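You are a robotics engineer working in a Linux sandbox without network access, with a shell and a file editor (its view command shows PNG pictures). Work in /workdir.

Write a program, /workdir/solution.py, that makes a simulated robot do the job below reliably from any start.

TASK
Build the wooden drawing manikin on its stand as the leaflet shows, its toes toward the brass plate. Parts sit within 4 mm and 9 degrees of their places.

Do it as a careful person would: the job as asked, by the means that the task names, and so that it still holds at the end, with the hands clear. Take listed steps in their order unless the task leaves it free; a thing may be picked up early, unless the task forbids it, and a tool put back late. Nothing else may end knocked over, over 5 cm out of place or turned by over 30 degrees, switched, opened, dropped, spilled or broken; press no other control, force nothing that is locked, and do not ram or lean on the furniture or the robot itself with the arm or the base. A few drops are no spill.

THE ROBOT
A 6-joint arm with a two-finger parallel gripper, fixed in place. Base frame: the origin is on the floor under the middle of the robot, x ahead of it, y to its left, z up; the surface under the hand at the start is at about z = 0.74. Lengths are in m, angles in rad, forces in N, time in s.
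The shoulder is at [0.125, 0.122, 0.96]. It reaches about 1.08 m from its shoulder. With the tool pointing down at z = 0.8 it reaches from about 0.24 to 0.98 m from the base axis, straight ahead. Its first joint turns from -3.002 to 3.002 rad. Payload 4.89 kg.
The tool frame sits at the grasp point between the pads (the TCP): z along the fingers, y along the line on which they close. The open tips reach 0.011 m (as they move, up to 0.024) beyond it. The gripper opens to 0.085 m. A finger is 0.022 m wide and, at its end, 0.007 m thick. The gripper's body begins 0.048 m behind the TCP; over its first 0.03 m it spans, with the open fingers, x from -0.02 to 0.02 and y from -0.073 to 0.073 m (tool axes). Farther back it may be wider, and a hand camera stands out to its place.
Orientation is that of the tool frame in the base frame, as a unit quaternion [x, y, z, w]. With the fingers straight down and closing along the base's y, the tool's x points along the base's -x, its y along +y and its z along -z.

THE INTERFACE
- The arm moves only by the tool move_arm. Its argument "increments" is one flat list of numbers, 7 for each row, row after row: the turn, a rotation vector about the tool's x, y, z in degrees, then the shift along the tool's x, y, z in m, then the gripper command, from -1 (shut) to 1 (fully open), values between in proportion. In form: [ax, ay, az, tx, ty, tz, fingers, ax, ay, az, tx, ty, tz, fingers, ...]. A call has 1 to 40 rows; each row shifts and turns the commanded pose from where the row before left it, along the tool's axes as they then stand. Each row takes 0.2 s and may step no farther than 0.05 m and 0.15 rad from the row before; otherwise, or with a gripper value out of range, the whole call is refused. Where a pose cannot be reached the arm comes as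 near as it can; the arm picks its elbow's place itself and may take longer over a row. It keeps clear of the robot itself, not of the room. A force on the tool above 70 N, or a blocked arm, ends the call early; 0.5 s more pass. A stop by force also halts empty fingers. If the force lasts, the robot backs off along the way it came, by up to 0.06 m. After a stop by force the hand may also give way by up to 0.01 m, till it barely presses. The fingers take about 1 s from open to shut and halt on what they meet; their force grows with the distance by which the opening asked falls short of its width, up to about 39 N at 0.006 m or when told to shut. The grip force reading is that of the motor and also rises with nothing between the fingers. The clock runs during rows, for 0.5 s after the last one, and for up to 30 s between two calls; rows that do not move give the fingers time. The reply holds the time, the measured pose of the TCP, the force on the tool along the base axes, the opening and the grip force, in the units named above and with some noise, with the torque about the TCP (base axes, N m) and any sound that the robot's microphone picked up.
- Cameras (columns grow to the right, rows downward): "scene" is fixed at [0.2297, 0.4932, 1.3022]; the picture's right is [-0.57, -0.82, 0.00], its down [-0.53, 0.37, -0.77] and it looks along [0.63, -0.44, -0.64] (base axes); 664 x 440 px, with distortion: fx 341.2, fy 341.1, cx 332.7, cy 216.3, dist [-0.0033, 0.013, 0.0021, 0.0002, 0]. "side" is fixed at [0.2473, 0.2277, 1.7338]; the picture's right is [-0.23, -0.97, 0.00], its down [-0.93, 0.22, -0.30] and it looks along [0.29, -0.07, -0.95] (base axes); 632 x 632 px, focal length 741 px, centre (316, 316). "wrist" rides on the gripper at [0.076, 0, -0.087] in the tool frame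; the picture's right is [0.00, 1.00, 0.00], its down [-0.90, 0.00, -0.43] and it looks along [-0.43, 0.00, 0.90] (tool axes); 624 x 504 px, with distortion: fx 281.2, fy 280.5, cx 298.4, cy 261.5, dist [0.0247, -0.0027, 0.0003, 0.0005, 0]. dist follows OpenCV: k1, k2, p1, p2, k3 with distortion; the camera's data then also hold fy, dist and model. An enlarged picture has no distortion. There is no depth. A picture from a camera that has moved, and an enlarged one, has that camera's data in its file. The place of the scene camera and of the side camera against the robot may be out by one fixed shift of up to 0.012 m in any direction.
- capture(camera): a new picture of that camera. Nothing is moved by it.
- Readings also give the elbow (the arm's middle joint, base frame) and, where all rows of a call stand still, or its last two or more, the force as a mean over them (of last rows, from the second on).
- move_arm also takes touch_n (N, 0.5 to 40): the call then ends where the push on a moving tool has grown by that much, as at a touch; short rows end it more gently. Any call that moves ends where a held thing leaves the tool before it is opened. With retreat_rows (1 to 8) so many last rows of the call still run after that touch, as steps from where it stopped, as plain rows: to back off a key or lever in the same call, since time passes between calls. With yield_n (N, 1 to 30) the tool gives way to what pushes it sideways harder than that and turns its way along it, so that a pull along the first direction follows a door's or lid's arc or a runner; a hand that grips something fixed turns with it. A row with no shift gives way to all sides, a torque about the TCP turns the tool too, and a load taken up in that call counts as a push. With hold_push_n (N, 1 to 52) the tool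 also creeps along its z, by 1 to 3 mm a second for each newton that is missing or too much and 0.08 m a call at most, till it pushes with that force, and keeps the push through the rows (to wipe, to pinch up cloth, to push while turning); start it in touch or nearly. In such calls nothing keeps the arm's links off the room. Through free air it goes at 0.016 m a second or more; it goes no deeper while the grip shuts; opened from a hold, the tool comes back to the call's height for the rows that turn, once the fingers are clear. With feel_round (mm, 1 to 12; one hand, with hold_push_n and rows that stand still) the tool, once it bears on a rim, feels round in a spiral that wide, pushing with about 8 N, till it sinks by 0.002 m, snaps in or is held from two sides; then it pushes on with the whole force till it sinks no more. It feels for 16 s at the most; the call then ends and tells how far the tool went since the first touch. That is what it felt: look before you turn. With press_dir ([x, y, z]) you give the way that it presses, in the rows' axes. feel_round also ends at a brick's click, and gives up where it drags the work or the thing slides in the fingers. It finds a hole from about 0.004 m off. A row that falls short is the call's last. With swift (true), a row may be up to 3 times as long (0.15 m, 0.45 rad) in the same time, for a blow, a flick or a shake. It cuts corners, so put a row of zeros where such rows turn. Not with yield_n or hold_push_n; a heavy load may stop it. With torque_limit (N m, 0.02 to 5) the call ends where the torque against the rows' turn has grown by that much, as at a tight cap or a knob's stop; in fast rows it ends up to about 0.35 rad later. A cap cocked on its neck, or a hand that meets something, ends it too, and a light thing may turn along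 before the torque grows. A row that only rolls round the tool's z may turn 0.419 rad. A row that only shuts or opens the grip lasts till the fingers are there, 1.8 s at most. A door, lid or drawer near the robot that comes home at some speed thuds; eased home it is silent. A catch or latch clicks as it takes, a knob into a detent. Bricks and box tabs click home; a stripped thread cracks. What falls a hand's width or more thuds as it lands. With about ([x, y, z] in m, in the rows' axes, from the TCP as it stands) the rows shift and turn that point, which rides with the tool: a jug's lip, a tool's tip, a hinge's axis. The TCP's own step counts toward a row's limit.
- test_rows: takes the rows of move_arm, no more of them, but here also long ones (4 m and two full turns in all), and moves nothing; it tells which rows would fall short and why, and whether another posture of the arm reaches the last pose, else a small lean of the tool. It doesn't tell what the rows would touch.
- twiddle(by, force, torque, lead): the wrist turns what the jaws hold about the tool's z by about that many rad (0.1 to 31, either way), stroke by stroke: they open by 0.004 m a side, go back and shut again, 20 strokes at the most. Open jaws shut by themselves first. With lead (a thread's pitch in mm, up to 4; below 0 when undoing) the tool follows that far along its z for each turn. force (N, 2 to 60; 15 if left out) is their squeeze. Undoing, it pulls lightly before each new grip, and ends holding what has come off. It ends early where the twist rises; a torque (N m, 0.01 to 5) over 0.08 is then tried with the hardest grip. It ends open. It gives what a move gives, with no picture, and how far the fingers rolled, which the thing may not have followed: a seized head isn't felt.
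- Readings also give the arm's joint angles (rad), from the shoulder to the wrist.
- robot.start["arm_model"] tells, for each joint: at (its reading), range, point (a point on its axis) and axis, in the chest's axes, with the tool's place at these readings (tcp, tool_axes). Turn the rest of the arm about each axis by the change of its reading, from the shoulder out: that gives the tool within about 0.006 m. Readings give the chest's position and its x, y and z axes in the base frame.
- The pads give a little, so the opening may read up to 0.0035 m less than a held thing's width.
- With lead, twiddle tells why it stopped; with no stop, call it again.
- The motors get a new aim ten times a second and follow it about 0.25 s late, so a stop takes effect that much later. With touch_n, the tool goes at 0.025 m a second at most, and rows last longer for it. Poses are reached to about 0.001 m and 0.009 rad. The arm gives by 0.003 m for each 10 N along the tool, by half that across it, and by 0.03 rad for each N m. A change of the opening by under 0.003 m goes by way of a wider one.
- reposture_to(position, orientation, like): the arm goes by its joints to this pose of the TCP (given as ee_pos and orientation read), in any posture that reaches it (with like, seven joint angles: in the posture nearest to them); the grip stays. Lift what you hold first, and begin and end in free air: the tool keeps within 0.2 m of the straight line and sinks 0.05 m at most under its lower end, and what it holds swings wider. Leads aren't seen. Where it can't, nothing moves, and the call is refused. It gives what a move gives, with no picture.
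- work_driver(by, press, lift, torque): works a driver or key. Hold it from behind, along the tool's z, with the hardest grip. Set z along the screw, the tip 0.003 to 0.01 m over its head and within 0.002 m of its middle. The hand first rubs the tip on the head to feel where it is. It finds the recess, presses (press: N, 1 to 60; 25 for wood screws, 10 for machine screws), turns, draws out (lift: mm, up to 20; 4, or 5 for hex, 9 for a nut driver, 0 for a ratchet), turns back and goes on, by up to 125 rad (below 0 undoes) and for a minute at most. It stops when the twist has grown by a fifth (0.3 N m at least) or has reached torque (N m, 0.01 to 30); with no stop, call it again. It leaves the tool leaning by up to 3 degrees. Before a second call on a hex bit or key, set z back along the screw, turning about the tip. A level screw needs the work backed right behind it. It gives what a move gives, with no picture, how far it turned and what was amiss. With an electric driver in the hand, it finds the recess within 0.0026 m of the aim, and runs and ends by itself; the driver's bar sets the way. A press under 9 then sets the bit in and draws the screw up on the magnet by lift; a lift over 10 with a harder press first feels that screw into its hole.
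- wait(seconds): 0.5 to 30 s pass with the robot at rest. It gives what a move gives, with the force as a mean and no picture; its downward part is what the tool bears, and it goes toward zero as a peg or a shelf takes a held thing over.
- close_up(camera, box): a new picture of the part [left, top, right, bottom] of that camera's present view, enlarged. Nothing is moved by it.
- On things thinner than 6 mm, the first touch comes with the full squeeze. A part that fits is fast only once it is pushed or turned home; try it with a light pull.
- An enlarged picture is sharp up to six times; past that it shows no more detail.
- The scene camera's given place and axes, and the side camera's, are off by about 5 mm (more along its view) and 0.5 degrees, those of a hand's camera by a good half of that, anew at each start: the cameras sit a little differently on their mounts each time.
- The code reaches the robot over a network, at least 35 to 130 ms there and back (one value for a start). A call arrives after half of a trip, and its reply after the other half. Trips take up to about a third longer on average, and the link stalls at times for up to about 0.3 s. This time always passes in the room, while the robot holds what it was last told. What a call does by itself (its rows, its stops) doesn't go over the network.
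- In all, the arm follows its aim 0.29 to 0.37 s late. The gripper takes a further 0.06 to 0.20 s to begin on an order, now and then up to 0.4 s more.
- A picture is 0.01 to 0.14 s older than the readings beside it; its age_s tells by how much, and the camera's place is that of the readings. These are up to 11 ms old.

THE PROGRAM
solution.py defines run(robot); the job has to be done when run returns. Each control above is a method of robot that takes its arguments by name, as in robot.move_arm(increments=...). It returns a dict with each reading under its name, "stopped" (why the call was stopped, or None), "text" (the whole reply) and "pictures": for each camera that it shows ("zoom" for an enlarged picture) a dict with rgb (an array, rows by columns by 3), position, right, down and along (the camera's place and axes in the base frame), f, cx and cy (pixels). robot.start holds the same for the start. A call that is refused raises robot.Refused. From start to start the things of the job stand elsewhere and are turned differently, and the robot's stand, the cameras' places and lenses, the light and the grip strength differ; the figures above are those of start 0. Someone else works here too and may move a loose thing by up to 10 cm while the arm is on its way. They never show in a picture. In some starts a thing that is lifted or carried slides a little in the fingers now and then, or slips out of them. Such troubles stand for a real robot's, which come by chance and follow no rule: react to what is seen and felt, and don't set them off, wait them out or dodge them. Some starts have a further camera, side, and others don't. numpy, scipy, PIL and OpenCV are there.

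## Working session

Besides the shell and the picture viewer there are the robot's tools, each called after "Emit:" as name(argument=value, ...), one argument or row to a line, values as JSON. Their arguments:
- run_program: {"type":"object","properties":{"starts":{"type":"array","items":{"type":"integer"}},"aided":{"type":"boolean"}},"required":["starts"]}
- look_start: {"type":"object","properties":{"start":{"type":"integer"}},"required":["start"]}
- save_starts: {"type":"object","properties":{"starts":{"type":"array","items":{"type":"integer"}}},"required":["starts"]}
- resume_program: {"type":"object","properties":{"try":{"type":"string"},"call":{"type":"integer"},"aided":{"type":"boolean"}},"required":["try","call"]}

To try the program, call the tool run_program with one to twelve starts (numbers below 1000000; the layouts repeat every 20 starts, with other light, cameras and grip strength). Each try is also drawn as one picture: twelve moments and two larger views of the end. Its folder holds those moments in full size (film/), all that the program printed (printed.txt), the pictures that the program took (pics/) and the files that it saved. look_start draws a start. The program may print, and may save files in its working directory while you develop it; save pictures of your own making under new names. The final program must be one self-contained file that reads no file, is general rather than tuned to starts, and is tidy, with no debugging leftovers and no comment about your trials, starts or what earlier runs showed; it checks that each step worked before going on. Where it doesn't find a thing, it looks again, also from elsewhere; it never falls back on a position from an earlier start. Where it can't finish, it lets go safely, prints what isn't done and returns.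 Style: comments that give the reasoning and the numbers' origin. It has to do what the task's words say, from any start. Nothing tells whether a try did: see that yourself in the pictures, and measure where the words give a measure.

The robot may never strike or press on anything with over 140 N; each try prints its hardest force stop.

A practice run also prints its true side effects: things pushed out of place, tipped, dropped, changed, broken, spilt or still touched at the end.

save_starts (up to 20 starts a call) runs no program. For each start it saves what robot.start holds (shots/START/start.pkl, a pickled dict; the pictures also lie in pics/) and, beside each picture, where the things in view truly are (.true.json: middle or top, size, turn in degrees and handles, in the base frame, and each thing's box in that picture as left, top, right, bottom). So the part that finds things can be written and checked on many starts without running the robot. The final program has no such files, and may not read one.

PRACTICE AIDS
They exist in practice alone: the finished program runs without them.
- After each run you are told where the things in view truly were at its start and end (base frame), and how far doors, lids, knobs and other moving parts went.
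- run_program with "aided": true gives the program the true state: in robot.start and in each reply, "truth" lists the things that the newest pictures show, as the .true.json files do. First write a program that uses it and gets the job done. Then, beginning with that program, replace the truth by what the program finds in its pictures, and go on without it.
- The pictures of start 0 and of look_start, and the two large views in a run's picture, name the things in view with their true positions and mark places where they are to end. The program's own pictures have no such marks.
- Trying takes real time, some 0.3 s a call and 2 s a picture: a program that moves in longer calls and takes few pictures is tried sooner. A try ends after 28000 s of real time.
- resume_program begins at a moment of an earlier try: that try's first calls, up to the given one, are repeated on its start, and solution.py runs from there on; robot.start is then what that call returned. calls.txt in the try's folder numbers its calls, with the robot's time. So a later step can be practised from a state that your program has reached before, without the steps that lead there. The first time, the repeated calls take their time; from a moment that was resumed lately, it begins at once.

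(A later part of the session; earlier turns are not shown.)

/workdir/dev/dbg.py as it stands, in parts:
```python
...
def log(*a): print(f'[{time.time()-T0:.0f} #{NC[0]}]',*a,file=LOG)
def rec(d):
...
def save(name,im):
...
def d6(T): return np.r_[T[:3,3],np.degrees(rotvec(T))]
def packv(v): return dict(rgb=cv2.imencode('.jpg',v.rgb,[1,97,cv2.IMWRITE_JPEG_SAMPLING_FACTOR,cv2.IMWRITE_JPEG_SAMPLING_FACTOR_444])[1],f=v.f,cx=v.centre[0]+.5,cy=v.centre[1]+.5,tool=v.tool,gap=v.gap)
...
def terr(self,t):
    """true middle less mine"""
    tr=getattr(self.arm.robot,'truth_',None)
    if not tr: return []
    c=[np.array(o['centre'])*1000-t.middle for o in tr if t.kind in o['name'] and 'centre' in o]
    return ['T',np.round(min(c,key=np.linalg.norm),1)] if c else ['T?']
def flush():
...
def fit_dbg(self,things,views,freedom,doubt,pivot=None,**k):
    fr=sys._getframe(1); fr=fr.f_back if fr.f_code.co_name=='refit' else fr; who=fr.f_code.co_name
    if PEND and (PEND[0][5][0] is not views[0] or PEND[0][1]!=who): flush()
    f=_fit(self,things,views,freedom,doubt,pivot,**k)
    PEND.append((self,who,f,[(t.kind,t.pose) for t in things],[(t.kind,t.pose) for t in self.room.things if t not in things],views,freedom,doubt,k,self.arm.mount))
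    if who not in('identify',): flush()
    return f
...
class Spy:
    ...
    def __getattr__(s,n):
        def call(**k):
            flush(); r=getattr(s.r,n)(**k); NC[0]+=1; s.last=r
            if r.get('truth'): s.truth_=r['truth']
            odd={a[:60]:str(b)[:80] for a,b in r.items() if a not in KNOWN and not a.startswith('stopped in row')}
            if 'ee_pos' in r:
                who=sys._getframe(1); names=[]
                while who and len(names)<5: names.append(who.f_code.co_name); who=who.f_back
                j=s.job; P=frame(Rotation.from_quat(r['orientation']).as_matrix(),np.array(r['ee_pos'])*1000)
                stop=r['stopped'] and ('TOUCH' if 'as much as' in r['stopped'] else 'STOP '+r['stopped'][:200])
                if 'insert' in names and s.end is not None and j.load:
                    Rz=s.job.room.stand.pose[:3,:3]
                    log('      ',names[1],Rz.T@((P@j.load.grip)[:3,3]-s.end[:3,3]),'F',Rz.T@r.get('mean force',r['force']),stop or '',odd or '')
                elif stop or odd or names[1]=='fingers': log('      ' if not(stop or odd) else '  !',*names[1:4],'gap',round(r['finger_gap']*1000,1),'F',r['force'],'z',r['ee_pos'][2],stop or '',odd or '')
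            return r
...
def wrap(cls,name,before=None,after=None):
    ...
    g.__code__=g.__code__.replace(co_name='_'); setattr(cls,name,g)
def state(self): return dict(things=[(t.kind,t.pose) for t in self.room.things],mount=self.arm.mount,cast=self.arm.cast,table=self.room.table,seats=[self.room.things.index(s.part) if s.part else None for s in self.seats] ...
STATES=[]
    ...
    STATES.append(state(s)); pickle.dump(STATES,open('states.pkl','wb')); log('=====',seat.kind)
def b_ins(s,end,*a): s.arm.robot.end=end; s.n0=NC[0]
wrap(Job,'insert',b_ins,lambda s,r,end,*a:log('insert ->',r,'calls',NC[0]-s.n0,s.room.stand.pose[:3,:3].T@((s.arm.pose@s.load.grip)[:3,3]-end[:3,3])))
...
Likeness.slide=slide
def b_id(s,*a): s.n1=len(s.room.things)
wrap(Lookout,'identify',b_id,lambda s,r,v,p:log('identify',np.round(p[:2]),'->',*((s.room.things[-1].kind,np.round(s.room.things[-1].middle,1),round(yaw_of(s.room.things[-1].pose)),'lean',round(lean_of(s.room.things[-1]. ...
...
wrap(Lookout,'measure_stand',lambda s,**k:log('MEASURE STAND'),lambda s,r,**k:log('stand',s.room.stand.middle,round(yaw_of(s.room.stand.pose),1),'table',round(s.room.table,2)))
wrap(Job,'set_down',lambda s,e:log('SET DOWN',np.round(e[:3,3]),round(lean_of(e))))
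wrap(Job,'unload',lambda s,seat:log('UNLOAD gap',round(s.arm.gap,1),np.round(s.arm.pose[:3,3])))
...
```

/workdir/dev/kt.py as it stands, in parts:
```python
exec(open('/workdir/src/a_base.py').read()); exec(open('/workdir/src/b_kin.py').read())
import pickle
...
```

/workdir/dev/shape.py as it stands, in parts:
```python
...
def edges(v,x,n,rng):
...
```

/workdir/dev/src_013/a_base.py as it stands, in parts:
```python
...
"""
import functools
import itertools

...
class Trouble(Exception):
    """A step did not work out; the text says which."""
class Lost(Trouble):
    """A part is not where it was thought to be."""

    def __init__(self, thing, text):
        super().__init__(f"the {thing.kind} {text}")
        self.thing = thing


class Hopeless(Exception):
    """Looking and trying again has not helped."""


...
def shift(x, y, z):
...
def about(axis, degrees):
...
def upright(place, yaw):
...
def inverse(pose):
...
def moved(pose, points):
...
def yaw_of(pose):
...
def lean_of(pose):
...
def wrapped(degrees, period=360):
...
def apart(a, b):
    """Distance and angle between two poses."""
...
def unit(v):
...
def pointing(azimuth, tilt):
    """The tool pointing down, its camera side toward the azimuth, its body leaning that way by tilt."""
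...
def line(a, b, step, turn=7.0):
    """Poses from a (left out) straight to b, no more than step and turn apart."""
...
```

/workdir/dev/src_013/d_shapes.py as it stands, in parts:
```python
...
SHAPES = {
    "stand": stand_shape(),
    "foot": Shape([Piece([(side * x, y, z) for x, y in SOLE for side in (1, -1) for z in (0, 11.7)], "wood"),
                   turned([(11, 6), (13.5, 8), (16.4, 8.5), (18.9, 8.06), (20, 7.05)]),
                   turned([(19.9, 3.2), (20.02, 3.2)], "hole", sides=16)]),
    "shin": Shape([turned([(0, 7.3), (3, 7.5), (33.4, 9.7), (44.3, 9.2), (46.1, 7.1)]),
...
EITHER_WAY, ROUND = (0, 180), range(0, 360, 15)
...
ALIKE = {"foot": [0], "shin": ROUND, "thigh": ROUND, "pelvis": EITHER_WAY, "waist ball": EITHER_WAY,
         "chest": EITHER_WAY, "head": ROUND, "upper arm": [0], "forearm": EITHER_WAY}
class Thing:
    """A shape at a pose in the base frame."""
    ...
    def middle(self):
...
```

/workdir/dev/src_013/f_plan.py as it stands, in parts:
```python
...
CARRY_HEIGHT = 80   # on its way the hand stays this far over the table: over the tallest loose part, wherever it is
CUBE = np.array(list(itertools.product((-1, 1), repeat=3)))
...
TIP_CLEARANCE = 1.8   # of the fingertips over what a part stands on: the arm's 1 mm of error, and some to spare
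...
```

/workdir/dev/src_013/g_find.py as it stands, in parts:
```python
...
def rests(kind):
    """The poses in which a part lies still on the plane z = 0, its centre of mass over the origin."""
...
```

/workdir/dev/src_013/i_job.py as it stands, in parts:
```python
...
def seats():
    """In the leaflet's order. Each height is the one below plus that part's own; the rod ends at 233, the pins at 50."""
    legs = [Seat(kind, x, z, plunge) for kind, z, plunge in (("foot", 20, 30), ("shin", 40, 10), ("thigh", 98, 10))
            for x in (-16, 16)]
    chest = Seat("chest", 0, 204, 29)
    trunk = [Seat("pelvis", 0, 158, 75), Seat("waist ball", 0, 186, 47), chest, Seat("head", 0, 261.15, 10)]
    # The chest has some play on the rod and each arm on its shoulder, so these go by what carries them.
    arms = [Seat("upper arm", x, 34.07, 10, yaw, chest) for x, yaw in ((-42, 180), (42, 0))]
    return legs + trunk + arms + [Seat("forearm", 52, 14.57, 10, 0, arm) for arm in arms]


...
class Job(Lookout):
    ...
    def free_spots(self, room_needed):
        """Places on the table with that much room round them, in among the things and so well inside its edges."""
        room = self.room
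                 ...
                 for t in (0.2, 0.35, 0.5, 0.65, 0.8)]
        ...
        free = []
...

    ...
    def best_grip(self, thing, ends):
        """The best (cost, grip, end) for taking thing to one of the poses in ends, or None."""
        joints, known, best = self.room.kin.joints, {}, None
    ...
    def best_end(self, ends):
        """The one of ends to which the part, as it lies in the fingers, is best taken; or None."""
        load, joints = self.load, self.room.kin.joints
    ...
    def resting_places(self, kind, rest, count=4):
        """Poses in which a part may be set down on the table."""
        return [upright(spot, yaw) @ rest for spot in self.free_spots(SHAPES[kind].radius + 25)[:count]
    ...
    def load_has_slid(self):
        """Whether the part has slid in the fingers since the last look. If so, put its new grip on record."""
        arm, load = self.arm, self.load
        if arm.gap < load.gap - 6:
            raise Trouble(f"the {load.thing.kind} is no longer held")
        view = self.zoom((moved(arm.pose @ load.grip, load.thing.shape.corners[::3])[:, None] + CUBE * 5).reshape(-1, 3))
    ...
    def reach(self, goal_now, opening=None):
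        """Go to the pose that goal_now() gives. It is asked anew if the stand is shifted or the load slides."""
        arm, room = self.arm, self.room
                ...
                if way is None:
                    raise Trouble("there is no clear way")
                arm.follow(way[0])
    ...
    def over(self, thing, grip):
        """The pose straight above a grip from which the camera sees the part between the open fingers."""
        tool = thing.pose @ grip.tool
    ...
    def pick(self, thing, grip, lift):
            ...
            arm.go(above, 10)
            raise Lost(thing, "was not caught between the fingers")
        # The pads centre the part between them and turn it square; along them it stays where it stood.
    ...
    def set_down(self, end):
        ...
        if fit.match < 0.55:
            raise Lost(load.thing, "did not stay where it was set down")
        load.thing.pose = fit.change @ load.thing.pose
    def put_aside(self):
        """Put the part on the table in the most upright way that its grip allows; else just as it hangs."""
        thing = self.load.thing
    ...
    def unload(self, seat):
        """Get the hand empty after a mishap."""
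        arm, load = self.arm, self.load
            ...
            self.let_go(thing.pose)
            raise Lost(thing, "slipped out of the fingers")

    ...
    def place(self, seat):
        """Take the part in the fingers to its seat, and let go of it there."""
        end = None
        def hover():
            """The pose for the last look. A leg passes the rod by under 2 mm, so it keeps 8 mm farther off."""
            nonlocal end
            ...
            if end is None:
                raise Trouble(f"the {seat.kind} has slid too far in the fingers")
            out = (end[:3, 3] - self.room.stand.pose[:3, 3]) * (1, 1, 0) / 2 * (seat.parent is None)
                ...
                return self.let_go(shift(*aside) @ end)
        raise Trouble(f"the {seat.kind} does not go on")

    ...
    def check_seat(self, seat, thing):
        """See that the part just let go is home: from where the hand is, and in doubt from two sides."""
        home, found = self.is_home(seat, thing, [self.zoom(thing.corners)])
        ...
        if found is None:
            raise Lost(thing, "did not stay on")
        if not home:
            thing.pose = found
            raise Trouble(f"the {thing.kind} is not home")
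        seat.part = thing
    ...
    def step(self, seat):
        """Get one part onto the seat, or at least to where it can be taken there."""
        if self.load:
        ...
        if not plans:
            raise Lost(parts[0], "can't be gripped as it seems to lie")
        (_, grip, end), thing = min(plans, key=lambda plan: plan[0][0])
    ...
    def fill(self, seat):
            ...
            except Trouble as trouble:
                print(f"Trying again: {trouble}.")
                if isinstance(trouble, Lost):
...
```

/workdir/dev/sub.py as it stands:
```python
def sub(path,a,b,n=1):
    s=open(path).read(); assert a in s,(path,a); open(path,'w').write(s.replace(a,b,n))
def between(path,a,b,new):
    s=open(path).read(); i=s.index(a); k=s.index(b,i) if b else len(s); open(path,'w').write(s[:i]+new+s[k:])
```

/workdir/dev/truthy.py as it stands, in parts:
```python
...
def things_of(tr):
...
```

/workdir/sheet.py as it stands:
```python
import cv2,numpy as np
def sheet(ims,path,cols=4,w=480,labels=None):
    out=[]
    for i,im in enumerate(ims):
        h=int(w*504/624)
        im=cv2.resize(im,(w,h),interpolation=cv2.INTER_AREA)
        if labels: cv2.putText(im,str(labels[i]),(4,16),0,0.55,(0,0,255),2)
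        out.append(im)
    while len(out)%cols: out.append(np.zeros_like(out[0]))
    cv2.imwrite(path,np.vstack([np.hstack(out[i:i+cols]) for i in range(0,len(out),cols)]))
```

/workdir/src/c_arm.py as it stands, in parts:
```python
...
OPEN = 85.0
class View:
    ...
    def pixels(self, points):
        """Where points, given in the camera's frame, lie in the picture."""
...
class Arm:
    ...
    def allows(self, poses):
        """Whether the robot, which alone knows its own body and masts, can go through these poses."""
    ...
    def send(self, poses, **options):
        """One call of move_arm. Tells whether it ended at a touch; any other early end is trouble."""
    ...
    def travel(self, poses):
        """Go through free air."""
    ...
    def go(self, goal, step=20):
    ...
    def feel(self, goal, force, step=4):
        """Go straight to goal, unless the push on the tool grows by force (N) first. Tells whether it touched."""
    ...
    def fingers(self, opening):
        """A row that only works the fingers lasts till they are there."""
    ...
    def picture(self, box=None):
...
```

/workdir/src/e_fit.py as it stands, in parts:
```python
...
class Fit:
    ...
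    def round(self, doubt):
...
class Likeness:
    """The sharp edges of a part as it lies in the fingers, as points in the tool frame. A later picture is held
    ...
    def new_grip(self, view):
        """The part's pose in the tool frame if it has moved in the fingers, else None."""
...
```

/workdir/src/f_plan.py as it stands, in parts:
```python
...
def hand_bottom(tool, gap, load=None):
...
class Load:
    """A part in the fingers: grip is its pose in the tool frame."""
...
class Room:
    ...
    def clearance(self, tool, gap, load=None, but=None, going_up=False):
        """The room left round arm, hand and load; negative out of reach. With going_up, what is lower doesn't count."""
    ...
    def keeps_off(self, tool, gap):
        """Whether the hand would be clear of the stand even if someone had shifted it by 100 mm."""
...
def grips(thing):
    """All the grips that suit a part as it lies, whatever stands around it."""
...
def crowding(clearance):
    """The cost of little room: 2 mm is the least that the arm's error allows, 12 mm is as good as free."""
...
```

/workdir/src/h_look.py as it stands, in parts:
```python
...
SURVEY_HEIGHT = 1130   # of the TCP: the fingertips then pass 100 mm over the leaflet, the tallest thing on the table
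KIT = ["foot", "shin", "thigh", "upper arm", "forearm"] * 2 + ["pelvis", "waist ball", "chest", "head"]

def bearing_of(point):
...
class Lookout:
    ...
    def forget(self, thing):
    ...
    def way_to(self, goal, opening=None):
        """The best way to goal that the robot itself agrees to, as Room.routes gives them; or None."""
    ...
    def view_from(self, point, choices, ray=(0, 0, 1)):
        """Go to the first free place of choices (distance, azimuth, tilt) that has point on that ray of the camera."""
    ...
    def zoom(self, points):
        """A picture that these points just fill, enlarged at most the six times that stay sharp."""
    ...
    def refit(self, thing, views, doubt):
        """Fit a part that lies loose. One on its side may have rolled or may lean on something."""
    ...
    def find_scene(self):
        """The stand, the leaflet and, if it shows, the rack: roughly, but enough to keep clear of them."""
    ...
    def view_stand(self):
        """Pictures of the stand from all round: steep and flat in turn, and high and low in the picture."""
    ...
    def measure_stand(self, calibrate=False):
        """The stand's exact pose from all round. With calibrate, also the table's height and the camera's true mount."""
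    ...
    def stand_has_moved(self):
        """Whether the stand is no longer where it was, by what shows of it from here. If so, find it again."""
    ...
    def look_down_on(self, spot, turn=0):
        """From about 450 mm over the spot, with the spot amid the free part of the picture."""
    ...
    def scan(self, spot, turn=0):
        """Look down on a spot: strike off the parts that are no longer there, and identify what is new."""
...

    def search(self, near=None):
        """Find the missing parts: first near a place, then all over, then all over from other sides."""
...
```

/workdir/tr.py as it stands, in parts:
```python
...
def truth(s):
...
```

```bash
cd /workdir; git init -q 2>/dev/null; cat > src/i_hand.py <<'E'

# ---------------------------------------------------------------- handling parts

SLACK = 9.0   # the fingers open this much wider than a part to go round it or to let it go


class Handler(Lookout):
    """Chooses grips, and picks parts up, carries them and sets them down."""

    def __init__(self, robot):
        super().__init__(robot)
        self.misses = []   # poses of the tool at which something has failed

    def free_spots(self, room_needed):
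        """Places on the table with that much room round them, in among the things and so well inside its edges."""
        room = self.room
        things = [thing for thing in room.things if not (self.load and thing is self.load.thing)]
        corners = [thing.middle for thing in things] + [moved(room.leaflet.pose, (x, -60, 0)) for x in (-200, 0, 200)]
        spots = [a * t + b * (1 - t) for a, b in itertools.combinations(corners, 2) for t in (0.2, 0.35, 0.5, 0.65, 0.8)]
        cloud = np.vstack([moved(thing.pose, thing.shape.cloud[::5])[:, :2] for thing in things])
        free = []
        for spot in sorted(spots, key=lambda spot: np.linalg.norm((spot - room.stand.middle)[:2])):
            if np.linalg.norm(cloud - spot[:2], axis=1).min() > room_needed \
                    and all(np.linalg.norm(other[:2] - spot[:2]) > 50 for other in free):
                free.append(np.r_[spot[:2], room.table])
        return free

    def resting_places(self, kind, rest, count=4):
        """Poses in which a part may be set down on the table."""
        return [upright(spot, yaw) @ rest for spot in self.free_spots(SHAPES[kind].radius + 30)[:count]
                for yaw in range(0, 360, 30)]

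    # ------------------------------------------------------------ choosing

    def room_cost(self, tool, width, thing):
        """The cost of having the hand at tool, shut on thing and open round it; infinite where it can't be."""
        above = self.room.kin.joints(shift(0, 0, 70) @ tool)
        if above is None or lean_of(tool @ about("x", 180)) > 56:
            return np.inf
        cost = crowding(self.room.clearance(tool, width + SLACK, but=thing, going_up=True))
        if cost < np.inf:
            cost = max(cost, crowding(self.room.clearance(tool, width, but=thing, going_up=True)))
        tried = sum(np.hypot(*(tool - miss)[:2, 3]) < 20 and apart(tool, miss)[1] < 25 for miss in self.misses)
        # Near the end of its range the last joint would leave no room for correcting the turn.
        return cost + 60 * tried + 20 * max(0, abs(above[5]) - 2.6)

    def best_grip(self, thing, ends):
        """The best (cost, grip, end) for taking thing to one of the poses in ends, or None."""
        joints, known, best = self.room.kin.joints, {}, None

        def cost_at(tool, width):
            key = (np.round(tool, 2) + 0.0).tobytes()
            if key not in known:
                known[key] = self.room_cost(tool, width, thing)
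            return known[key]

        for grip in sorted(grips(thing), key=lambda grip: grip.cost) if ends else []:
            if best and grip.cost >= best[0]:
                break
            start = thing.pose @ grip.tool
            cost = grip.cost + cost_at(start, grip.width)
            if cost == np.inf or (best and cost >= best[0]):
                continue
            for end in ends:
                total = cost + cost_at(end @ grip.tool, grip.width)
                if total < np.inf:
                    total += np.abs(joints(end @ grip.tool) - joints(start)).max()
                    if best is None or total < best[0]:
                        best = total, grip, end
        return best

    def best_end(self, ends):
        """The one of ends to which the part, as it lies in the fingers, is best taken; or None."""
        load, joints = self.load, self.room.kin.joints
        costs = [self.room_cost(end @ inverse(load.grip), load.gap, load.thing) for end in ends]
        costs = [cost + 3 * np.abs(joints(end @ inverse(load.grip)) - joints(self.arm.aim)).max()
                 if cost < np.inf else cost for cost, end in zip(costs, ends)]
        return ends[np.argmin(costs)] if min(costs, default=np.inf) < np.inf else None

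    def halfway(self, thing, goal):
        """For a part that no grip takes to goal: a (cost, grip, end) that sets it down where one does.
        One that can't be stood up at once is first laid on its side in the open."""
        for rest in sorted(rests(thing.kind), key=lean_of):
            places = self.resting_places(thing.kind, rest)
            if lean_of(rest) < 5:
                good = sorted(grips(Thing(thing.kind, rest)), key=lambda grip: grip.cost)[:300]
                costs = [grip.cost + self.room_cost(goal @ grip.tool, grip.width, thing) for grip in good]
                last = [good[index] for index in np.argsort(costs)[:4] if costs[index] < min(costs) + 15]
                places = [place for place in places
                          if any(self.room_cost(place @ grip.tool, grip.width, thing) < 10 for grip in last)]
            plan = self.best_grip(thing, places)
            if plan:
                return plan
        return None

    # ------------------------------------------------------------ picking and carrying

    def load_has_slid(self):
        """Whether the part has slid in the fingers since the last look. If so, put its new grip on record."""
        arm, load = self.arm, self.load
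        if arm.gap < load.gap - 6:
            raise Trouble(f"the {load.thing.kind} is no longer held")
        view = self.zoom((moved(arm.pose @ load.grip, load.thing.shape.corners[::3])[:, None] + CUBE * 5).reshape(-1, 3))
        grip = load.likeness.new_grip(view) if load.likeness else load.grip
        if grip is not None:
            load.grip, load.likeness = grip, Likeness(view, arm.mount, load.thing, grip)
        load.thing.pose = arm.pose @ load.grip
        return grip is not None

    def reach(self, goal_now, opening=None):
        """Go to the pose that goal_now() gives. It is asked anew if the stand is shifted or the load slides."""
        arm, room = self.arm, self.room
        for _ in range(8):
            goal = goal_now()
            if self.load and np.all(np.less(apart(arm.aim, goal), (30, 25))):
                across, inward = [], line(arm.aim, goal, 6)
            elif way := self.way_to(goal, opening):
                across, inward = way
            else:
                self.misses.append(goal)
                continue
            # The hand stops for a look before it comes near the stand, before it goes down, and at the goal.
            far = len(list(itertools.takewhile(lambda pose: room.keeps_off(pose, arm.gap), across)))
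            for leg in filter(None, (across[:far], across[far:], inward)):
                if leg is inward and opening:
                    arm.fingers(opening)
                arm.travel(leg)
                slid = self.load and self.load_has_slid()
                if not room.keeps_off(goal, arm.gap) and self.stand_has_moved() or slid and leg[-1] is (inward or across)[-1]:
                    break
            else:
                return
        raise Trouble("there is no clear way")

    def over(self, thing, grip):
        """The pose straight above a grip from which the camera sees the part between the open fingers."""
        tool = thing.pose @ grip.tool
        top = max(thing.corners[:, 2].max() + 15, self.room.table + CARRY_HEIGHT)
        return shift(0, 0, top - hand_bottom(tool, grip.width)) @ tool

    def take(self, thing, grip):
        """Take hold of a part where it lies."""
        arm = self.arm
        self.reach(lambda: self.over(thing, grip), grip.width + SLACK)
        if abs(arm.opening - min(grip.width + SLACK, OPEN)) > 0.1:
            arm.fingers(grip.width + SLACK)
        fit = self.refit(thing, [self.zoom(thing.corners)], 3)
        if fit.match < 0.55:
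            raise Lost(thing, "is not where it was")
        thing.pose = fit.change @ thing.pose
        above, tool = self.over(thing, grip), thing.pose @ grip.tool
        self.misses.append(tool)
        arm.go(above)
        blocked = arm.feel(tool, 6)
        if not blocked:
            arm.fingers(0)
        if blocked or abs(arm.gap - grip.width) > 3:
            arm.fingers(grip.width + SLACK)
            arm.go(above, 10)
            raise Lost(thing, "was not caught between the fingers")
        self.misses.pop()
        # The pads centre the part between them and turn it square; along them it stays where it stood.
        x, _, z = (inverse(arm.pose) @ tool)[:3, 3]
        self.load = Load(thing, shift(x, 0, z) @ inverse(grip.tool), arm.gap)
        self.load_has_slid()

    def lift(self, height=16):
        """Slowly, which draws a limb off its 10 mm peg on the rack."""
        self.arm.go(shift(0, 0, height) @ self.arm.aim, 4)

    # ------------------------------------------------------------ setting down

    def let_go(self, end):
        arm, load = self.arm, self.load
        arm.fingers(load.gap + SLACK)
        self.load, load.thing.pose = None, end
        # Straight up, till the fingertips are past the part and the camera sees all of it.
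        arm.go(shift(0, 0, max(35, load.thing.corners[:, 2].max() + 6 - hand_bottom(arm.aim, arm.gap))) @ arm.aim, 9)

    def set_down(self, ends):
        """Put the part on the table, in the best of the poses in ends."""
        arm, load, end = self.arm, self.load, None

        def hover():
            nonlocal end
            end = self.best_end(ends)
            if end is None:
                raise Trouble(f"the {load.thing.kind} has slid too far in the fingers")
            return shift(0, 0, 25) @ end @ inverse(load.grip)

        self.reach(hover)
        tool = end @ inverse(load.grip)
        arm.feel(shift(0, 0, -6) @ tool, 2, 2)
        self.let_go(shift(*(arm.pose[:3, 3] - tool[:3, 3]) * (1, 1, 0)) @ end)
        fit = self.refit(load.thing, [self.zoom(load.thing.corners)], 3)
        if fit.match < 0.55:
            raise Lost(load.thing, "did not stay where it was set down")
        load.thing.pose = fit.change @ load.thing.pose

    def put_aside(self):
        """Put the part on the table in the most upright way that its grip allows; else just as it hangs."""
        arm, thing = self.arm, self.load.thing
        for rest in sorted(rests(thing.kind), key=lean_of):
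            ends = self.resting_places(thing.kind, rest, 6)
            if self.best_end(ends) is not None:
                return self.set_down(ends)
        lowest = min(thing.corners[:, 2].min(), hand_bottom(arm.pose, arm.gap) - TIP_CLEARANCE)
        self.set_down(self.resting_places(thing.kind, shift(*-thing.middle[:2], -lowest) @ thing.pose, 6))
E
cat > src/j_job.py <<'E'


# ---------------------------------------------------------------- the job

# With how many newtons a part is pushed home: first, and if that isn't enough. The chamfers turn a push into a
# sideways force, and at shoulder height 1 N of that tips the stand; an elbow sinks under even less.
PUSHES = {"foot": (3.5, 7), "shin": (3.5, 7), "thigh": (3.5, 7), "pelvis": (2.5, 5), "waist ball": (2.5, 5),
          "chest": (2.5, 5), "head": (2.5, 5), "upper arm": (2.5,), "forearm": (0.7,)}
# Where the socket is tried, round by round: (along the camera's view, across it). A chamfer catches 1.6 mm of error;
# the arm's own error is new with each move, and the camera is least sure along its view.
PROBES = [[(0, 0)], [(0, 0), (1.6, 0), (-1.6, 0)], [(0, 1.5), (0, -1.5), (3, 0), (-3, 0)]]
# An arm that is let go tips about the rim of its shoulder till the peg holds it.
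SAG = shift(10.5, 0, 0) @ about("y", 3.7) @ shift(-10.5, 0, 0)


class Seat:
    """A part's place, on the seats below. plunge is how far above that place its socket meets the peg, pin or rod.

    The chest has some play on the rod and each arm on its shoulder, so the place of an arm's part is given in
    the frame of the part that carries it; any other in that of the stand.
    """

    def __init__(self, kind, x, z, plunge, below=(), yaw=0):
        self.kind, self.plunge, self.below = kind, plunge, below
        self.pose = upright((x, 0, z), yaw)
        self.carrier = below[0] if kind in ("upper arm", "forearm") else None
        self.sag = SAG if kind == "upper arm" else np.eye(4)
        self.part = None


def seats():
    """In the leaflet's order. Each height is the one below plus that part's own; the rod ends at 233, the pins at 50."""
    feet = [Seat("foot", x, 20, 30) for x in (-16, 16)]
    shins = [Seat("shin", x, 40, 10, [foot]) for x, foot in zip((-16, 16), feet)]
    thighs = [Seat("thigh", x, 98, 10, [shin]) for x, shin in zip((-16, 16), shins)]
    pelvis = Seat("pelvis", 0, 158, 75, thighs)
    ball = Seat("waist ball", 0, 186, 47, [pelvis])
    chest = Seat("chest", 0, 204, 29, [ball])
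    head = Seat("head", 0, 261.15, 10, [chest])
    arms = [Seat("upper arm", x, 34.07, 10, [chest], yaw) for x, yaw in ((-42, 180), (42, 0))]
    return feet + shins + thighs + [pelvis, ball, chest, head] + arms + [Seat("forearm", 52, 14.57, 10, [arm]) for arm in arms]


class Job(Handler):
    def __init__(self, robot):
        super().__init__(robot)
        self.seats = seats()
        self.lost_near = None   # where a part was missed that has not been looked for yet
        self.shaken = False     # whether something may have shifted the stand or knocked a part off it

    def place_of(self, seat):
        return (seat.carrier.part if seat.carrier else self.room.stand).pose @ seat.pose

    def ends_of(self, seat):
        return [self.place_of(seat) @ about("z", yaw) for yaw in ALIKE[seat.kind]]

    def nearest_end(self, seat, thing):
        return min(self.ends_of(seat), key=lambda end: apart(end, thing.pose)[1])

    def height_on(self, seat, thing):
        """How far above its place a part is that has the seat's peg, pin or rod in or under its socket; else None."""
        x, y, z = (inverse(self.place_of(seat)) @ thing.pose)[:3, 3]
        return z if np.hypot(x, y) < 8 and z < seat.plunge + 4 and lean_of(thing.pose) < 30 else None

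    # ------------------------------------------------------------ looking at what is built

    def follow_play(self, seats, views):
        """Fit the parts on these seats, each with all that it carries, within the play of its socket."""
        for seat in seats:
            parts = [seat.part]
            for other in self.seats:
                if other.part and other.carrier and other.carrier.part in parts:
                    parts.append(other.part)
            play = 0.7 if seat.carrier else 0.4
            fit = self.fit([seat.part], views, (play, play, 0.1, 0.1, 0.1, 3), 4, seat.part.pose)
            for part in parts if fit.match > 0.5 and fit.points > 25 else []:
                part.pose = fit.change @ part.pose

    def measure_carrier(self, seat):
        """From straight above the seat of an arm's part: where the play of chest and upper arm has put it."""
        carriers = [carrier for carrier in (seat.carrier.carrier, seat.carrier) if carrier]
        now = yaw_of(self.arm.aim @ about("x", 180))
        choices = [(distance, now + turn, 0) for distance in (220, 260, 320) for turn in (0, 45, -45, 90, -90, 135, -135, 180)]
        if self.view_from(self.place_of(seat)[:3, 3], choices, (0, -0.42, 1)):
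            for carrier in carriers:
                self.follow_play([carrier], [self.zoom(np.vstack([carrier.part.corners + 6, carrier.part.corners - 6]))])

    def side_views(self, things):
        """For each of these parts on the stand, its pictures from the manikin's left and right."""
        points, views = np.vstack([thing.corners for thing in things]), [[] for _ in things]
        for turn in (-50, 50):
            choices = [(distance, yaw_of(self.room.stand.pose) - 90 + side + turn + more, tilt)
                       for more in (0, 20, -20) for side in (0, 180) for distance in range(280, 500, 40) for tilt in (35, 20)]
            if self.view_from((points.min(0) + points.max(0)) / 2, choices, (0, -0.2, 1)):
                for thing, its_views in zip(things, views):
                    its_views.append(self.zoom((thing.middle + CUBE * (thing.shape.radius + 5) * 0.8)))
        return views

    def find_on(self, seat, thing, views, starts):
        """The pose near its seat in which the views show a part best, fitted from each of starts; or None."""
        play, best = 1.5 if seat.carrier else 0.5, (0.5, None)
        for index, start in enumerate(starts):
            freedom = (2, 2, 3, 5, 5, 6) if index else (play, play, 3, 1, 1, 3)
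            thing.pose = start
            fit = self.fit([thing], views, freedom, 3, start)
            # The first start is the likeliest, so another must fit clearly better.
            if fit.points >= 25 and fit.match - 0.08 * bool(index) > best[0]:
                best = fit.match - 0.08 * bool(index), fit.change @ start
        thing.pose = starts[0] if best[1] is None else best[1]
        return best[1]

    def is_home(self, seat, thing):
        """Within three quarters of the task's 4 mm and 9 degrees, which leaves the rest for the camera's error."""
        off = inverse(self.nearest_end(seat, thing) @ seat.sag) @ thing.pose
        return np.linalg.norm(off[:3, 3]) < 3 and lean_of(off) < 6.5 and (ALIKE[seat.kind] is ROUND or abs(yaw_of(off)) < 6.5)

    def examine(self, seat, thing, views):
        """Tell from side views whether a part is home. One that has stuck sits higher, and may lean."""
        end = self.nearest_end(seat, thing) @ seat.sag
        heights = sorted({0, 5, 10, *range(int(seat.plunge), 10, -5)})
        starts = [end] + [end @ shift(0, 0, height) for height in heights] \
            + [end @ shift(0, 0, 6) @ about(axis, lean) for axis in "xy" for lean in (-10, 10)]
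        if self.find_on(seat, thing, views, starts) is None:
            raise Lost(thing, "did not stay on")
        if not self.is_home(seat, thing):
            raise Trouble(f"the {thing.kind} is not home")

    def check_seat(self, seat, thing):
        """See that the part just let go is home: from where the hand is, and in doubt from two sides."""
        if self.find_on(seat, thing, [self.zoom(thing.corners)], [thing.pose @ seat.sag]) is None \
                or not self.is_home(seat, thing):
            self.examine(seat, thing, self.side_views([thing])[0])
        # A close view is less exact than the socket, except for the turn that its play allows.
        end = self.nearest_end(seat, thing)
        thing.pose = end @ about("z", yaw_of(inverse(end) @ thing.pose) * (seat.kind in ("chest", "upper arm"))) @ seat.sag
        seat.part = thing
        self.room.built.append(thing)

    def inspect(self):
        """Measure the stand anew and look at the parts that carry nothing: if these are home, so is all below them."""
        self.measure_stand()
        filled = [seat for seat in self.seats if seat.part]
        tops = [seat for seat in filled if not any(seat in other.below for other in filled)]
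        for seat in tops:
            if seat.carrier:
                self.measure_carrier(seat)
        for seat, views in zip(tops, self.side_views([seat.part for seat in tops]) if tops else []):
            thing, pose = seat.part, seat.part.pose
            try:
                self.examine(seat, thing, views)
            except Trouble:
                seat.part = None
                self.room.built.remove(thing)
                raise
            thing.pose = pose
        self.shaken = False

    # ------------------------------------------------------------ fitting a part

    def press(self, seat, end):
        """Lower the part along its seat's axis, giving way to what the chamfers tell. Gives the height that is left."""
        arm, pushes = self.arm, list(PUSHES[seat.kind])

        def height(tool):
            return (inverse(end) @ tool @ self.load.grip)[2, 3]

        for _ in range(10):
            arm.feel(shift(*-end[:3, 2] * (height(arm.aim) + 3)) @ arm.aim, pushes[0], 2)
            if height(arm.pose) < 1.5:
                break
            arm.rest()
            sideways = arm.force * (1, 1, 0)
            if np.linalg.norm(sideways) > 0.7 + 0.15 * abs(arm.force[2]):
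                # The arm gives 0.15 mm for each newton; a little more gets it off the chamfer.
                arm.send([shift(*unit(sideways) * min(0.35 + 0.15 * np.linalg.norm(sideways), 1)) @ arm.aim])
            elif len(pushes) > 1:
                pushes.pop(0)
            else:
                break
        return height(arm.pose)

    def insert(self, seat, end, probes):
        """Try the socket at each of the probes. Tells whether it went on so far that the part can be let go."""
        arm = self.arm
        entry = end @ shift(0, 0, seat.plunge + 2.5) @ inverse(self.load.grip)
        along, across = unit(entry[:3, 0] * (1, 1, 0)), unit(entry[:3, 1] * (1, 1, 0))
        for a, b in probes:
            arm.feel(shift(*along * a + across * b) @ entry, PUSHES[seat.kind][-1])
            # With 6.5 mm of the peg in its socket it stays on, and mostly drops home by itself.
            if self.press(seat, end) < seat.plunge - 6.5:
                return True
            arm.go(shift(*end[:3, 2] * (entry[2, 3] - arm.aim[2, 3])) @ arm.aim, 4)
        return False

    def place(self, seat):
        """Take the part in the fingers to its seat, and let go of it there."""
        end = None

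        def hover():
            """The pose for the last look. A leg passes the rod by under 2 mm, so it keeps 8 mm farther off."""
            nonlocal end
            end = self.best_end(self.ends_of(seat))
            if end is None:
                raise Trouble(f"the {seat.kind} has slid too far in the fingers")
            out = (end[:3, 3] - self.room.stand.pose[:3, 3]) * (1, 1, 0) / 2 * (seat.carrier is None)
            return shift(*out) @ end @ shift(0, 0, seat.plunge + 15) @ inverse(self.load.grip)

        for probes in PROBES:
            if probes is not PROBES[0] and seat.carrier:
                self.measure_carrier(seat)
            self.reach(hover)
            self.misses.append(end @ inverse(self.load.grip))
            if self.insert(seat, end, probes):
                return self.let_go(end)
            self.misses.pop()
            self.shaken = True
        self.misses.append(end @ inverse(self.load.grip))
        raise Trouble(f"the {seat.kind} does not go on")

    def reseat(self, seat):
        """Set a part straight that has stuck on its way down, and push it home. Pulling might lift what is below."""
        arm, load = self.arm, self.load
        end, height = self.nearest_end(seat, load.thing), self.height_on(seat, load.thing) or 0
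        arm.feel(end @ shift(0, 0, height) @ inverse(load.grip), 6, 1)
        if self.press(seat, end) > seat.plunge - 6.5:
            raise Trouble(f"the {seat.kind} is stuck")
        self.let_go(end)

    def unload(self, seat):
        """Get the hand empty after a mishap."""
        arm, load, thing = self.arm, self.load, self.load.thing
        arm.rest()
        thing.pose = arm.pose @ load.grip
        height = self.height_on(seat, thing)
        if arm.gap > load.gap - 6:
            if height is not None:
                arm.feel(shift(0, 0, seat.plunge + 15 - height) @ arm.aim, 10)
            self.put_aside()
            raise Lost(thing, "is to be looked at anew")
        if height is not None:   # it may have fallen home
            self.let_go(self.nearest_end(seat, thing))
            return self.check_seat(seat, thing)
        self.load, self.shaken = None, self.shaken or not self.room.keeps_off(arm.pose, arm.gap)
        raise Lost(thing, "slipped out of the fingers")

    # ------------------------------------------------------------ the whole of it

    def step(self, seat):
        """Get one part onto the seat, or at least to where it can be taken there."""
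        if self.lost_near is not None or seat.kind not in [thing.kind for thing in self.loose]:
            self.search(seat.kind, self.lost_near)
            self.lost_near = None
        if seat.carrier:
            self.measure_carrier(seat)
        parts = [thing for thing in self.loose if thing.kind == seat.kind]
        stuck = [thing for thing in parts if self.height_on(seat, thing) is not None]
        plans = [(plan, thing) for thing in stuck or parts if (plan := self.best_grip(thing, self.ends_of(seat)))]
        direct = bool(plans)
        plans = plans or [(plan, thing) for thing in parts if (plan := self.halfway(thing, self.place_of(seat)))]
        if not plans:
            raise Lost(parts[0], "can't be gripped as it seems to lie")
        (_, grip, end), thing = min(plans, key=lambda plan: plan[0][0])
        self.take(thing, grip)
        if thing in stuck:
            self.reseat(seat)
        else:
            self.lift()
            if not direct:
                return self.set_down([end])
            self.place(seat)
        self.check_seat(seat, thing)
        self.misses = []

    def build(self):
        self.find_scene()
        self.measure_stand(calibrate=True)
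        tries = collections.Counter()
        while True:
            seat = next((seat for seat in self.seats if not seat.part), None)
            tries[seat] += 1
            if tries[seat] > 24:
                raise Hopeless("trying again has not helped")
            try:
                if self.load:
                    self.unload(seat)
                elif self.shaken or not seat:
                    self.inspect()
                    if not seat:
                        return
                else:
                    self.step(seat)
            except Trouble as trouble:
                print(f"Trying again: {trouble}.")
                if isinstance(trouble, Lost):
                    self.lost_near = trouble.thing.middle
                    self.forget(trouble.thing)

    def give_up(self):
        """Put down what is held, and take the hand clear."""
        if self.load:
            self.put_aside()
        self.arm.fingers(OPEN) if self.room.stand is None else self.look_down_on(self.room.stand.middle)
E
cat > src/z_run.py <<'E'


def run(robot):
    job = Job(robot)
    try:
        job.build()
        print("The manikin is built.")
    except (Trouble, Hopeless, robot.Refused) as reason:
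        print(f"Stopped: {reason}. Not on the stand:", ", ".join(seat.kind for seat in job.seats if not seat.part) or "nothing")
        with contextlib.suppress(Trouble, Hopeless, robot.Refused):
            job.give_up()
E
mv src/i_job.py dev/i_job_old.py
python3 - <<'E'
import sys; sys.path.insert(0,'dev')
from sub import *
sub('src/a_base.py','import functools\n','import collections\nimport contextlib\nimport functools\n')
between('src/h_look.py','    def search(self',None,'''    def search(self, kind, near=None):
        """Look for the missing parts: first near a place, then all over. If one of this kind is not known by
        then, go on from other sides."""
        room = self.room
        for spot in self.spots():
            if not room.rack:
                self.scan(spot)
        if not room.rack:
            raise Hopeless("the rack is not to be seen")
        if near is None:
            stops = [(room.rack.middle, 0)] + [(spot, 0) for spot in self.spots()[1:]]
        else:
            stops = [(near, 0), (near + (60, 0, 0), 70)] \\
                + [(spot, 0) for spot in sorted(self.spots(), key=lambda spot: np.linalg.norm(spot - near))]
        for round_stops in (stops, [(spot + (40, 40, 0), -60) for spot in self.spots()[:9]], stops):
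            for spot, turn in round_stops:
                self.scan(spot, turn)
                if not self.missing:
                    return
            if kind in [thing.kind for thing in self.loose]:
                return
            # One part that was taken for another keeps that other from being found, so begin afresh.
            for thing in self.loose if round_stops is not stops else []:
                self.forget(thing)
        raise Hopeless(f"the {kind} is not to be found")
''')
E
rm -rf .git; cat tr.py; python3 -c "exec(open('/workdir/dev/env.py').read())"
```

```text
import json,glob,pickle,numpy as np
def truth(s):
    out=[]
    for c in ['side','scene','wrist']:
        try: t=json.load(open(f'/workdir/shots/{s}/pics/000_{c}.true.json'))['things']
        except FileNotFoundError: continue
        for o in t:
            if not any(o['name']==p['name'] and o['centre']==p['centre'] for p in out): out.append(o)
    return out
```

```bash
cd /workdir; python3 - <<'E'
import sys; sys.path.insert(0,'dev')
from sub import *
H='src/i_hand.py'; J='src/j_job.py'
between(H,'        for _ in range(8):\n            goal = goal_now()','    def over(','''        for _ in range(8):
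            goal = goal_now()
            if self.load and np.all(np.less(apart(arm.aim, goal), (30, 25))):
                across, inward = [], line(arm.aim, goal, 6)
            elif way := self.way_to(goal, opening):
                across, inward = way
            else:
                self.misses.append(goal)
                if np.allclose(goal_now(), goal):
                    break
                continue
            # The hand stops for a look before it comes near the stand, before it goes in, and at the goal.
            far = len(list(itertools.takewhile(lambda pose: room.keeps_off(pose, arm.gap), across)))
            for leg in (across[:far], across[far:], inward):
                if leg is inward and opening:
                    arm.fingers(opening)
                if leg:
                    arm.travel(leg)
                    slid = self.load and self.load_has_slid()
                    if not room.keeps_off(goal, arm.gap) and self.stand_has_moved() or slid:
                        break
            else:
                return
        raise Trouble("there is no clear way")

''')
sub(H,'''        if abs(arm.opening - min(grip.width + SLACK, OPEN)) > 0.1:
            arm.fingers(grip.width + SLACK)
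''','')
sub(H,'        self.misses.append(tool)\n','')
sub(H,'        self.misses.pop()\n','')
sub(J,'''            self.misses.append(end @ inverse(self.load.grip))
            if self.insert(seat, end, probes):
                return self.let_go(end)
            self.misses.pop()
            self.shaken = True
        self.misses.append(end @ inverse(self.load.grip))
''','''            if self.insert(seat, end, probes):
                return self.let_go(end)
            self.shaken = probes is not PROBES[0]
''')
sub(J,'''                print(f"Trying again: {trouble}.")
''','''                print(f"Trying again: {trouble}.")
                self.misses.append(self.arm.pose)
''')
sub(J,'''        # A close view is less exact than the socket, except for the turn that its play allows.
        end = self.nearest_end(seat, thing)
        thing.pose = end @ about("z", yaw_of(inverse(end) @ thing.pose) * (seat.kind in ("chest", "upper arm"))) @ seat.sag
''','''        thing.pose = self.nearest_end(seat, thing) @ seat.sag   # the socket is more exact than the camera
''')
sub(J,'arm.feel(end @ shift(0, 0, height) @ inverse(load.grip), 6, 1)','arm.follow(line(arm.aim, end @ shift(0, 0, height) @ inverse(load.grip), 1, 2))')
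between(J,'    def give_up(self',None,'''    def give_up(self):
        """Put down what is held, if need be right below the hand, and take the hand clear."""
        arm, room = self.arm, self.room
        if self.load:
            with contextlib.suppress(Trouble):
                self.put_aside()
        if self.load:
            arm.feel(shift(0, 0, room.table - hand_bottom(arm.aim, arm.gap, self.load)) @ arm.aim, 2)
            self.let_go(arm.pose @ self.load.grip)
        if room.stand:
            self.look_down_on(room.stand.middle)
''')
D='dev/dbg.py'
sub(D,"""    return ['T',np.round(min(c,key=np.linalg.norm),1)] if c else ['T?']""","""    if not c: return ['T?']
    o=[o for o in tr if t.kind in o['name'] and 'centre' in o][int(np.argmin([np.linalg.norm(x) for x in c]))]
    extra=['yaw %.1f'%wrapped(o['yaw']-yaw_of(t.pose),180)] if t.kind in('forearm','upper arm','chest') and 'yaw' in o else []
    return ['T',np.round(min(c,key=np.linalg.norm),1),*extra]""")
sub(D,"fr=fr.f_back if fr.f_code.co_name=='refit' else fr; who=fr.f_code.co_name","fr=fr.f_back if fr.f_code.co_name in('refit','find_on') else fr; who=fr.f_code.co_name")
sub(D,"if who not in('identify',): flush()","if who not in('identify','examine'): flush()")
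sub(D,"if 'insert' in names and s.end is not None and j.load:","if ('insert' in names or 'press' in names) and s.end is not None and j.load:")
sub(D,"while who and len(names)<5:","while who and len(names)<6:")
sub(D,"log('      ',names[1],Rz.T@((P@j.load.grip)[:3,3]-s.end[:3,3]),'F',Rz.T@r.get('mean force',r['force']),stop or '',odd or '')","log('      ',[q for q in names if q in('feel','rest','go','press')][0],Rz.T@s.end[:3,:3]@(inverse(s.end)@P@j.load.grip)[:3,3] if j.load.thing.kind!='forearm' else (inverse(j.place_of(s.seat))@P@j.load.grip)[:3,3],'F',Rz.T@r.get('mean force',r['force']),stop or '',odd or '')")
between(D,"def b_ins(","def b_id(",'''def b_ins(s,seat,end,*a): s.arm.robot.end=end; s.arm.robot.seat=seat; s.n0=NC[0]
wrap(Job,'insert',b_ins,lambda s,r,seat,end,*a:log('insert ->',r,'calls',NC[0]-s.n0,s.room.stand.pose[:3,:3].T@((s.arm.pose@s.load.grip)[:3,3]-end[:3,3])))
wrap(Job,'reseat',lambda s,seat:(log('RESEAT',s.height_on(seat,s.load.thing),round(lean_of(s.load.thing.pose),1)),b_ins(s,seat,s.nearest_end(seat,s.load.thing))))
wrap(Job,'step',b_step)
wrap(Handler,'take',lambda s,t,g,*a:log('take',t.kind,np.round(t.middle),'lean',round(lean_of(t.pose)),'cost',round(g.cost),'w',g.width,'pitch',round(lean_of(g.tool@about('x',180))),'com',np.round(moved(inverse(g.tool),t.shape.mass_centre))))
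_ng=Likeness.new_grip; _lk=Likeness.__init__; JOB=[None]
def lk(self,view,mount,thing,grip): _lk(self,view,mount,thing,grip); self.view=view
Likeness.__init__=lk
def new_grip(self,view):
    g=_ng(self,view); j=JOB[0]; t=j.load.thing; t.pose=view.tool@j.load.grip; e0=terr(j,t)
    m=np.eye(4) if g is None else g@inverse(self.grip); t.pose=view.tool@m@j.load.grip
    im=view.rgb[...,::-1].copy()
    for u in view.pixels(moved(inverse(self.mount)@m,self.points)): cv2.circle(im,(int(u[0]),int(u[1])),1,(255,0,0),-1)
    save('slide_'+t.kind,im)
    log(f'fit{NP[0]}','held' if g is None else 'SLID',t.kind,'gap %.1f'%view.gap,*e0,*([] if g is None else ['by',t.middle-moved(view.tool@j.load.grip,t.shape.middle),'turn',d6(m)[3:],*terr(j,t)]))
    rec(dict(n=NP[0],who='slide',things=[(t.kind,view.tool@self.grip)],others=[],views=[packv(self.view),packv(view)],mount=self.mount,grip=self.grip,err=e0))
    return g
Likeness.new_grip=new_grip
''')
between(D,"wrap(Job,'set_down'",None,'''wrap(Handler,'set_down',lambda s,e:log('SET DOWN',np.round(e[0][:3,3]),round(lean_of(e[0])),len(e)))
wrap(Job,'unload',lambda s,seat:log('UNLOAD gap',round(s.arm.gap,1),np.round(s.arm.pose[:3,3])))
wrap(Job,'measure_carrier',None,lambda s,r,seat:log('arms',*[f"{t.kind} {np.round(moved(inverse(s.room.stand.pose),t.pose[:3,3])[:2],1)} {wrapped(yaw_of(t.pose)-yaw_of(s.room.stand.pose),180):.1f}" for t in s.room.built if t.kind in('chest','upper arm')]))
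def verdict(s):
    """true middles of the built parts less their nominal ones, in the true stand's frame"""
    tr=s.arm.robot.truth_
    st=[o for o in tr or [] if o['name'].endswith('stand')]
    if not st: return
    P=upright(np.array(st[0]['centre'])*1000,st[0]['yaw'])@shift(*-SHAPES['stand'].middle); P[2,3]=st[0]['foot_top_z'][0]*1000
    def nominal(q): return (nominal(q.carrier) if q.carrier else P)@q.pose
    for q in s.seats:
        c=[(np.array(o['centre'])*1000-moved(nominal(q),SHAPES[q.kind].middle),o) for o in tr if q.kind in o['name']]
        if c:
            d,o=min(c,key=lambda x:np.linalg.norm(x[0])); log('VERDICT',q.kind,np.round(P[:3,:3].T@d,1),'' if ALIKE[q.kind] is ROUND else round(wrapped(o['yaw']-yaw_of(nominal(q)),360/len(ALIKE[q.kind])),1))
wrap(Job,'inspect',lambda s:log('===== inspect'),lambda s,r:log('inspected'))
_is_home=Job.is_home
def is_home(s,seat,thing):
    r=_is_home(s,seat,thing); flush(); off=inverse(s.nearest_end(seat,thing)@seat.sag)@thing.pose
    log('home' if r else 'NOT HOME',seat.kind,np.round(d6(off),1)); return r
Job.is_home=is_home
def b_build(s,r):
    s.arm.picture(); s.arm.robot.capture(camera='scene'); verdict(s)
wrap(Job,'build',None,b_build)
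''')
sub(D,"missing=self.missing,call=NC[0])","missing=list(self.missing),call=NC[0],aim=self.arm.aim,opening=self.arm.opening,lost_near=self.lost_near)")
E
cat > dev/dry.py <<'E'
exec(open('/workdir/dev/env.py').read()); exec(open('/workdir/dev/truthy.py').read())
from tr import truth
def setup(s):
    class R: start=pickle.load(open(f'/workdir/shots/{s}/start.pkl','rb'))
    j=Job(R); room=j.room; arm=j.arm
    room.things=[t for t in things_of(truth(s))]
    room.stand,room.rack=[next(t for t in room.things if t.kind==k) for k in('stand','rack')]
    if not any(t.kind=='leaflet' for t in room.things):
        a=unit((room.rack.middle-room.stand.middle)*(1,1,0)); b=bearing_of(a)+180+20
        room.things.append(Thing('leaflet',upright(room.stand.pose[:3,3],b)@shift(200,260,0)))
    room.leaflet=min([t for t in room.things if t.kind=='leaflet'],key=lambda t:np.linalg.norm(t.middle-room.stand.middle))
    room.built=[room.stand]; j.missing=[]; j.rows=0; j.hi=[]; j.bad=[]; j.carry=0
    def follow(p,**k):
        j.rows+=len(p)+4.5; arm.aim=arm.pose=p[-1]
        if j.load: j.hi.append(max((q@j.load.grip)[2,3] for q in p)-740); j.carry+=len(p)+4.5
        return False
    arm.follow=follow; arm.learn_aim=lambda:None; arm.allows=lambda p:True
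    arm.picture=lambda box=None:np.linalg.norm((arm.pose@arm.mount)[:3,3]-room.stand.pose[:3,3]); j.stand_has_moved=lambda:False
    def slid():
        j.load.thing.pose=arm.pose@j.load.grip; return False
    j.load_has_slid=slid
    def fingers(o): arm.gap=arm.opening=o if o else j.w
    arm.fingers=fingers
    j.fit=lambda *a,**k:type('F',(),dict(match=.9,points=100,change=np.eye(4)))
    take=j.take
    def tk(t,g):
        j.w=g.width; j.takes.append((t.kind,round(g.cost))); take(t,g)
    j.take=tk; j.takes=[]
    def press(seat,end): arm.aim=arm.pose=end@inverse(j.load.grip); return 0
    j.press=press
    sd=j.set_down
    def set_down(e): j.bad.append(f'half {j.load.thing.kind} {lean_of(e[0]):.0f}'); sd(e)
    j.set_down=set_down
    vf=j.view_from
    def view_from(*a):
        r=vf(*a); who=sys._getframe(1).f_code.co_name
        if not r and who in('measure_carrier','side_views'): j.bad.append('no '+who)
        return r
    j.view_from=view_from
    arm.aim=arm.pose=about('z',15)@shift(540,0,1130)@pointing(180,0)
    return j
def fill(j,seat):
    for _ in range(4):
        try: j.step(seat)
        except Trouble as e:
            j.bad.append(f'{seat.kind}: {e}'); break
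        if seat.part: return True
    t=j.load.thing if j.load else next(t for t in j.loose if t.kind==seat.kind); j.load=None
    t.pose=j.place_of(seat)@seat.sag; seat.part=t; j.room.built.append(t); j.arm.aim=j.arm.pose=about('z',15)@shift(540,0,1130)@pointing(180,0)
    return False
if __name__=='__main__':
  for s in map(int,sys.argv[1:]):
    j=setup(s); t0=time.time(); tops=[]
    for seat in j.seats:
        j.hi=[]; fill(j,seat); tops.append(round(max(j.hi or [0])-(j.place_of(seat)[2,3]-740+seat.plunge+15)))
        if seat.kind in('foot','thigh','head'): j.side_views([seat.part])
    j.side_views([q.part for q in j.seats if q.kind in('head','forearm')])
    print(s,j.bad,'stand views',len(j.view_stand())//2,'over hover',tops,'move s',round(j.rows*.2),'carry',round(j.carry*.2),'cpu',round(time.time()-t0),flush=True)
E
(timeout 560 python3 dev/dry.py 0 1 2 3 > /tmp/d0.txt 2>&1 & timeout 560 python3 dev/dry.py 6 12 16 4 > /tmp/d1.txt 2>&1; wait); cat /tmp/d0.txt /tmp/d1.txt | cut -c1-330
```

```text
0 ['half foot 0'] stand views 4 over hover [30, 32, 55, 15, 0, 0, 0, 0, 0, 0, 0, 0, 0, 0] move s 522 carry 206 cpu 166
1 [] stand views 5 over hover [32, 33, 55, 15, 0, 0, 0, 0, 0, 0, 0, 0, 0, 0] move s 492 carry 196 cpu 127
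2 [] stand views 5 over hover [18, 15, 58, 15, 0, 0, 0, 0, 0, 0, 0, 0, 0, 0] move s 478 carry 187 cpu 152
Traceback (most recent call last):
  File "/workdir/dev/dry.py", line 55, in <module>
    j.hi=[]; fill(j,seat); tops.append(round(max(j.hi or [0])-(j.place_of(seat)[2,3]-740+seat.plunge+15)))
             ~~~~^^^^^^^^
  File "/workdir/dev/dry.py", line 44, in fill
    try: j.step(seat)
         ~~~~~~^^^^^^
  File "/workdir/src/j_job.py", line 265, in step
    self.place(seat)
    ~~~~~~~~~~^^^^^^
  File "/workdir/src/j_job.py", line 209, in place
    self.reach(hover)
    ~~~~~~~~~~^^^^^^^
  File "/workdir/src/i_hand.py", line 114, in reach
    goal = goal_now()
  File "/workdir/src/j_job.py", line 200, in hover
    end = self.best_end(self.ends_of(seat))
  File "/workdir/src/i_hand.py", line 76, in best_end
    costs = [cost + 3 * np.abs(joints(end @ inverse(load.grip)) - joints(self.arm.aim)).max()
                               ~~~~~~~~~~~~~~~~~~~~~~~~~~~~~~~~~^~~~~~~~~~~~~~~~~~~~~~
TypeError: unsupported operand type(s) for -: 'float' and 'NoneType'
6 ['half foot 0', "chest: the chest can't be gripped as it seems to lie"] stand views 4 over hover [15, 15, 15, 55, 0, 0, 0, 0, -248, 0, 0, 0, 0, 0] move s 489 carry 179 cpu 151
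12 ['half foot 0'] stand views 5 over hover [19, 25, 15, 62, 0, 0, 0, 0, 0, 0, 0, 0, 0, 0] move s 513 carry 207 cpu 119
16 [] stand views 5 over hover [20, 17, 116, 55, 0, 0, 0, 0, 0, 0, 0, 0, 0, 0] move s 493 carry 176 cpu 173
```

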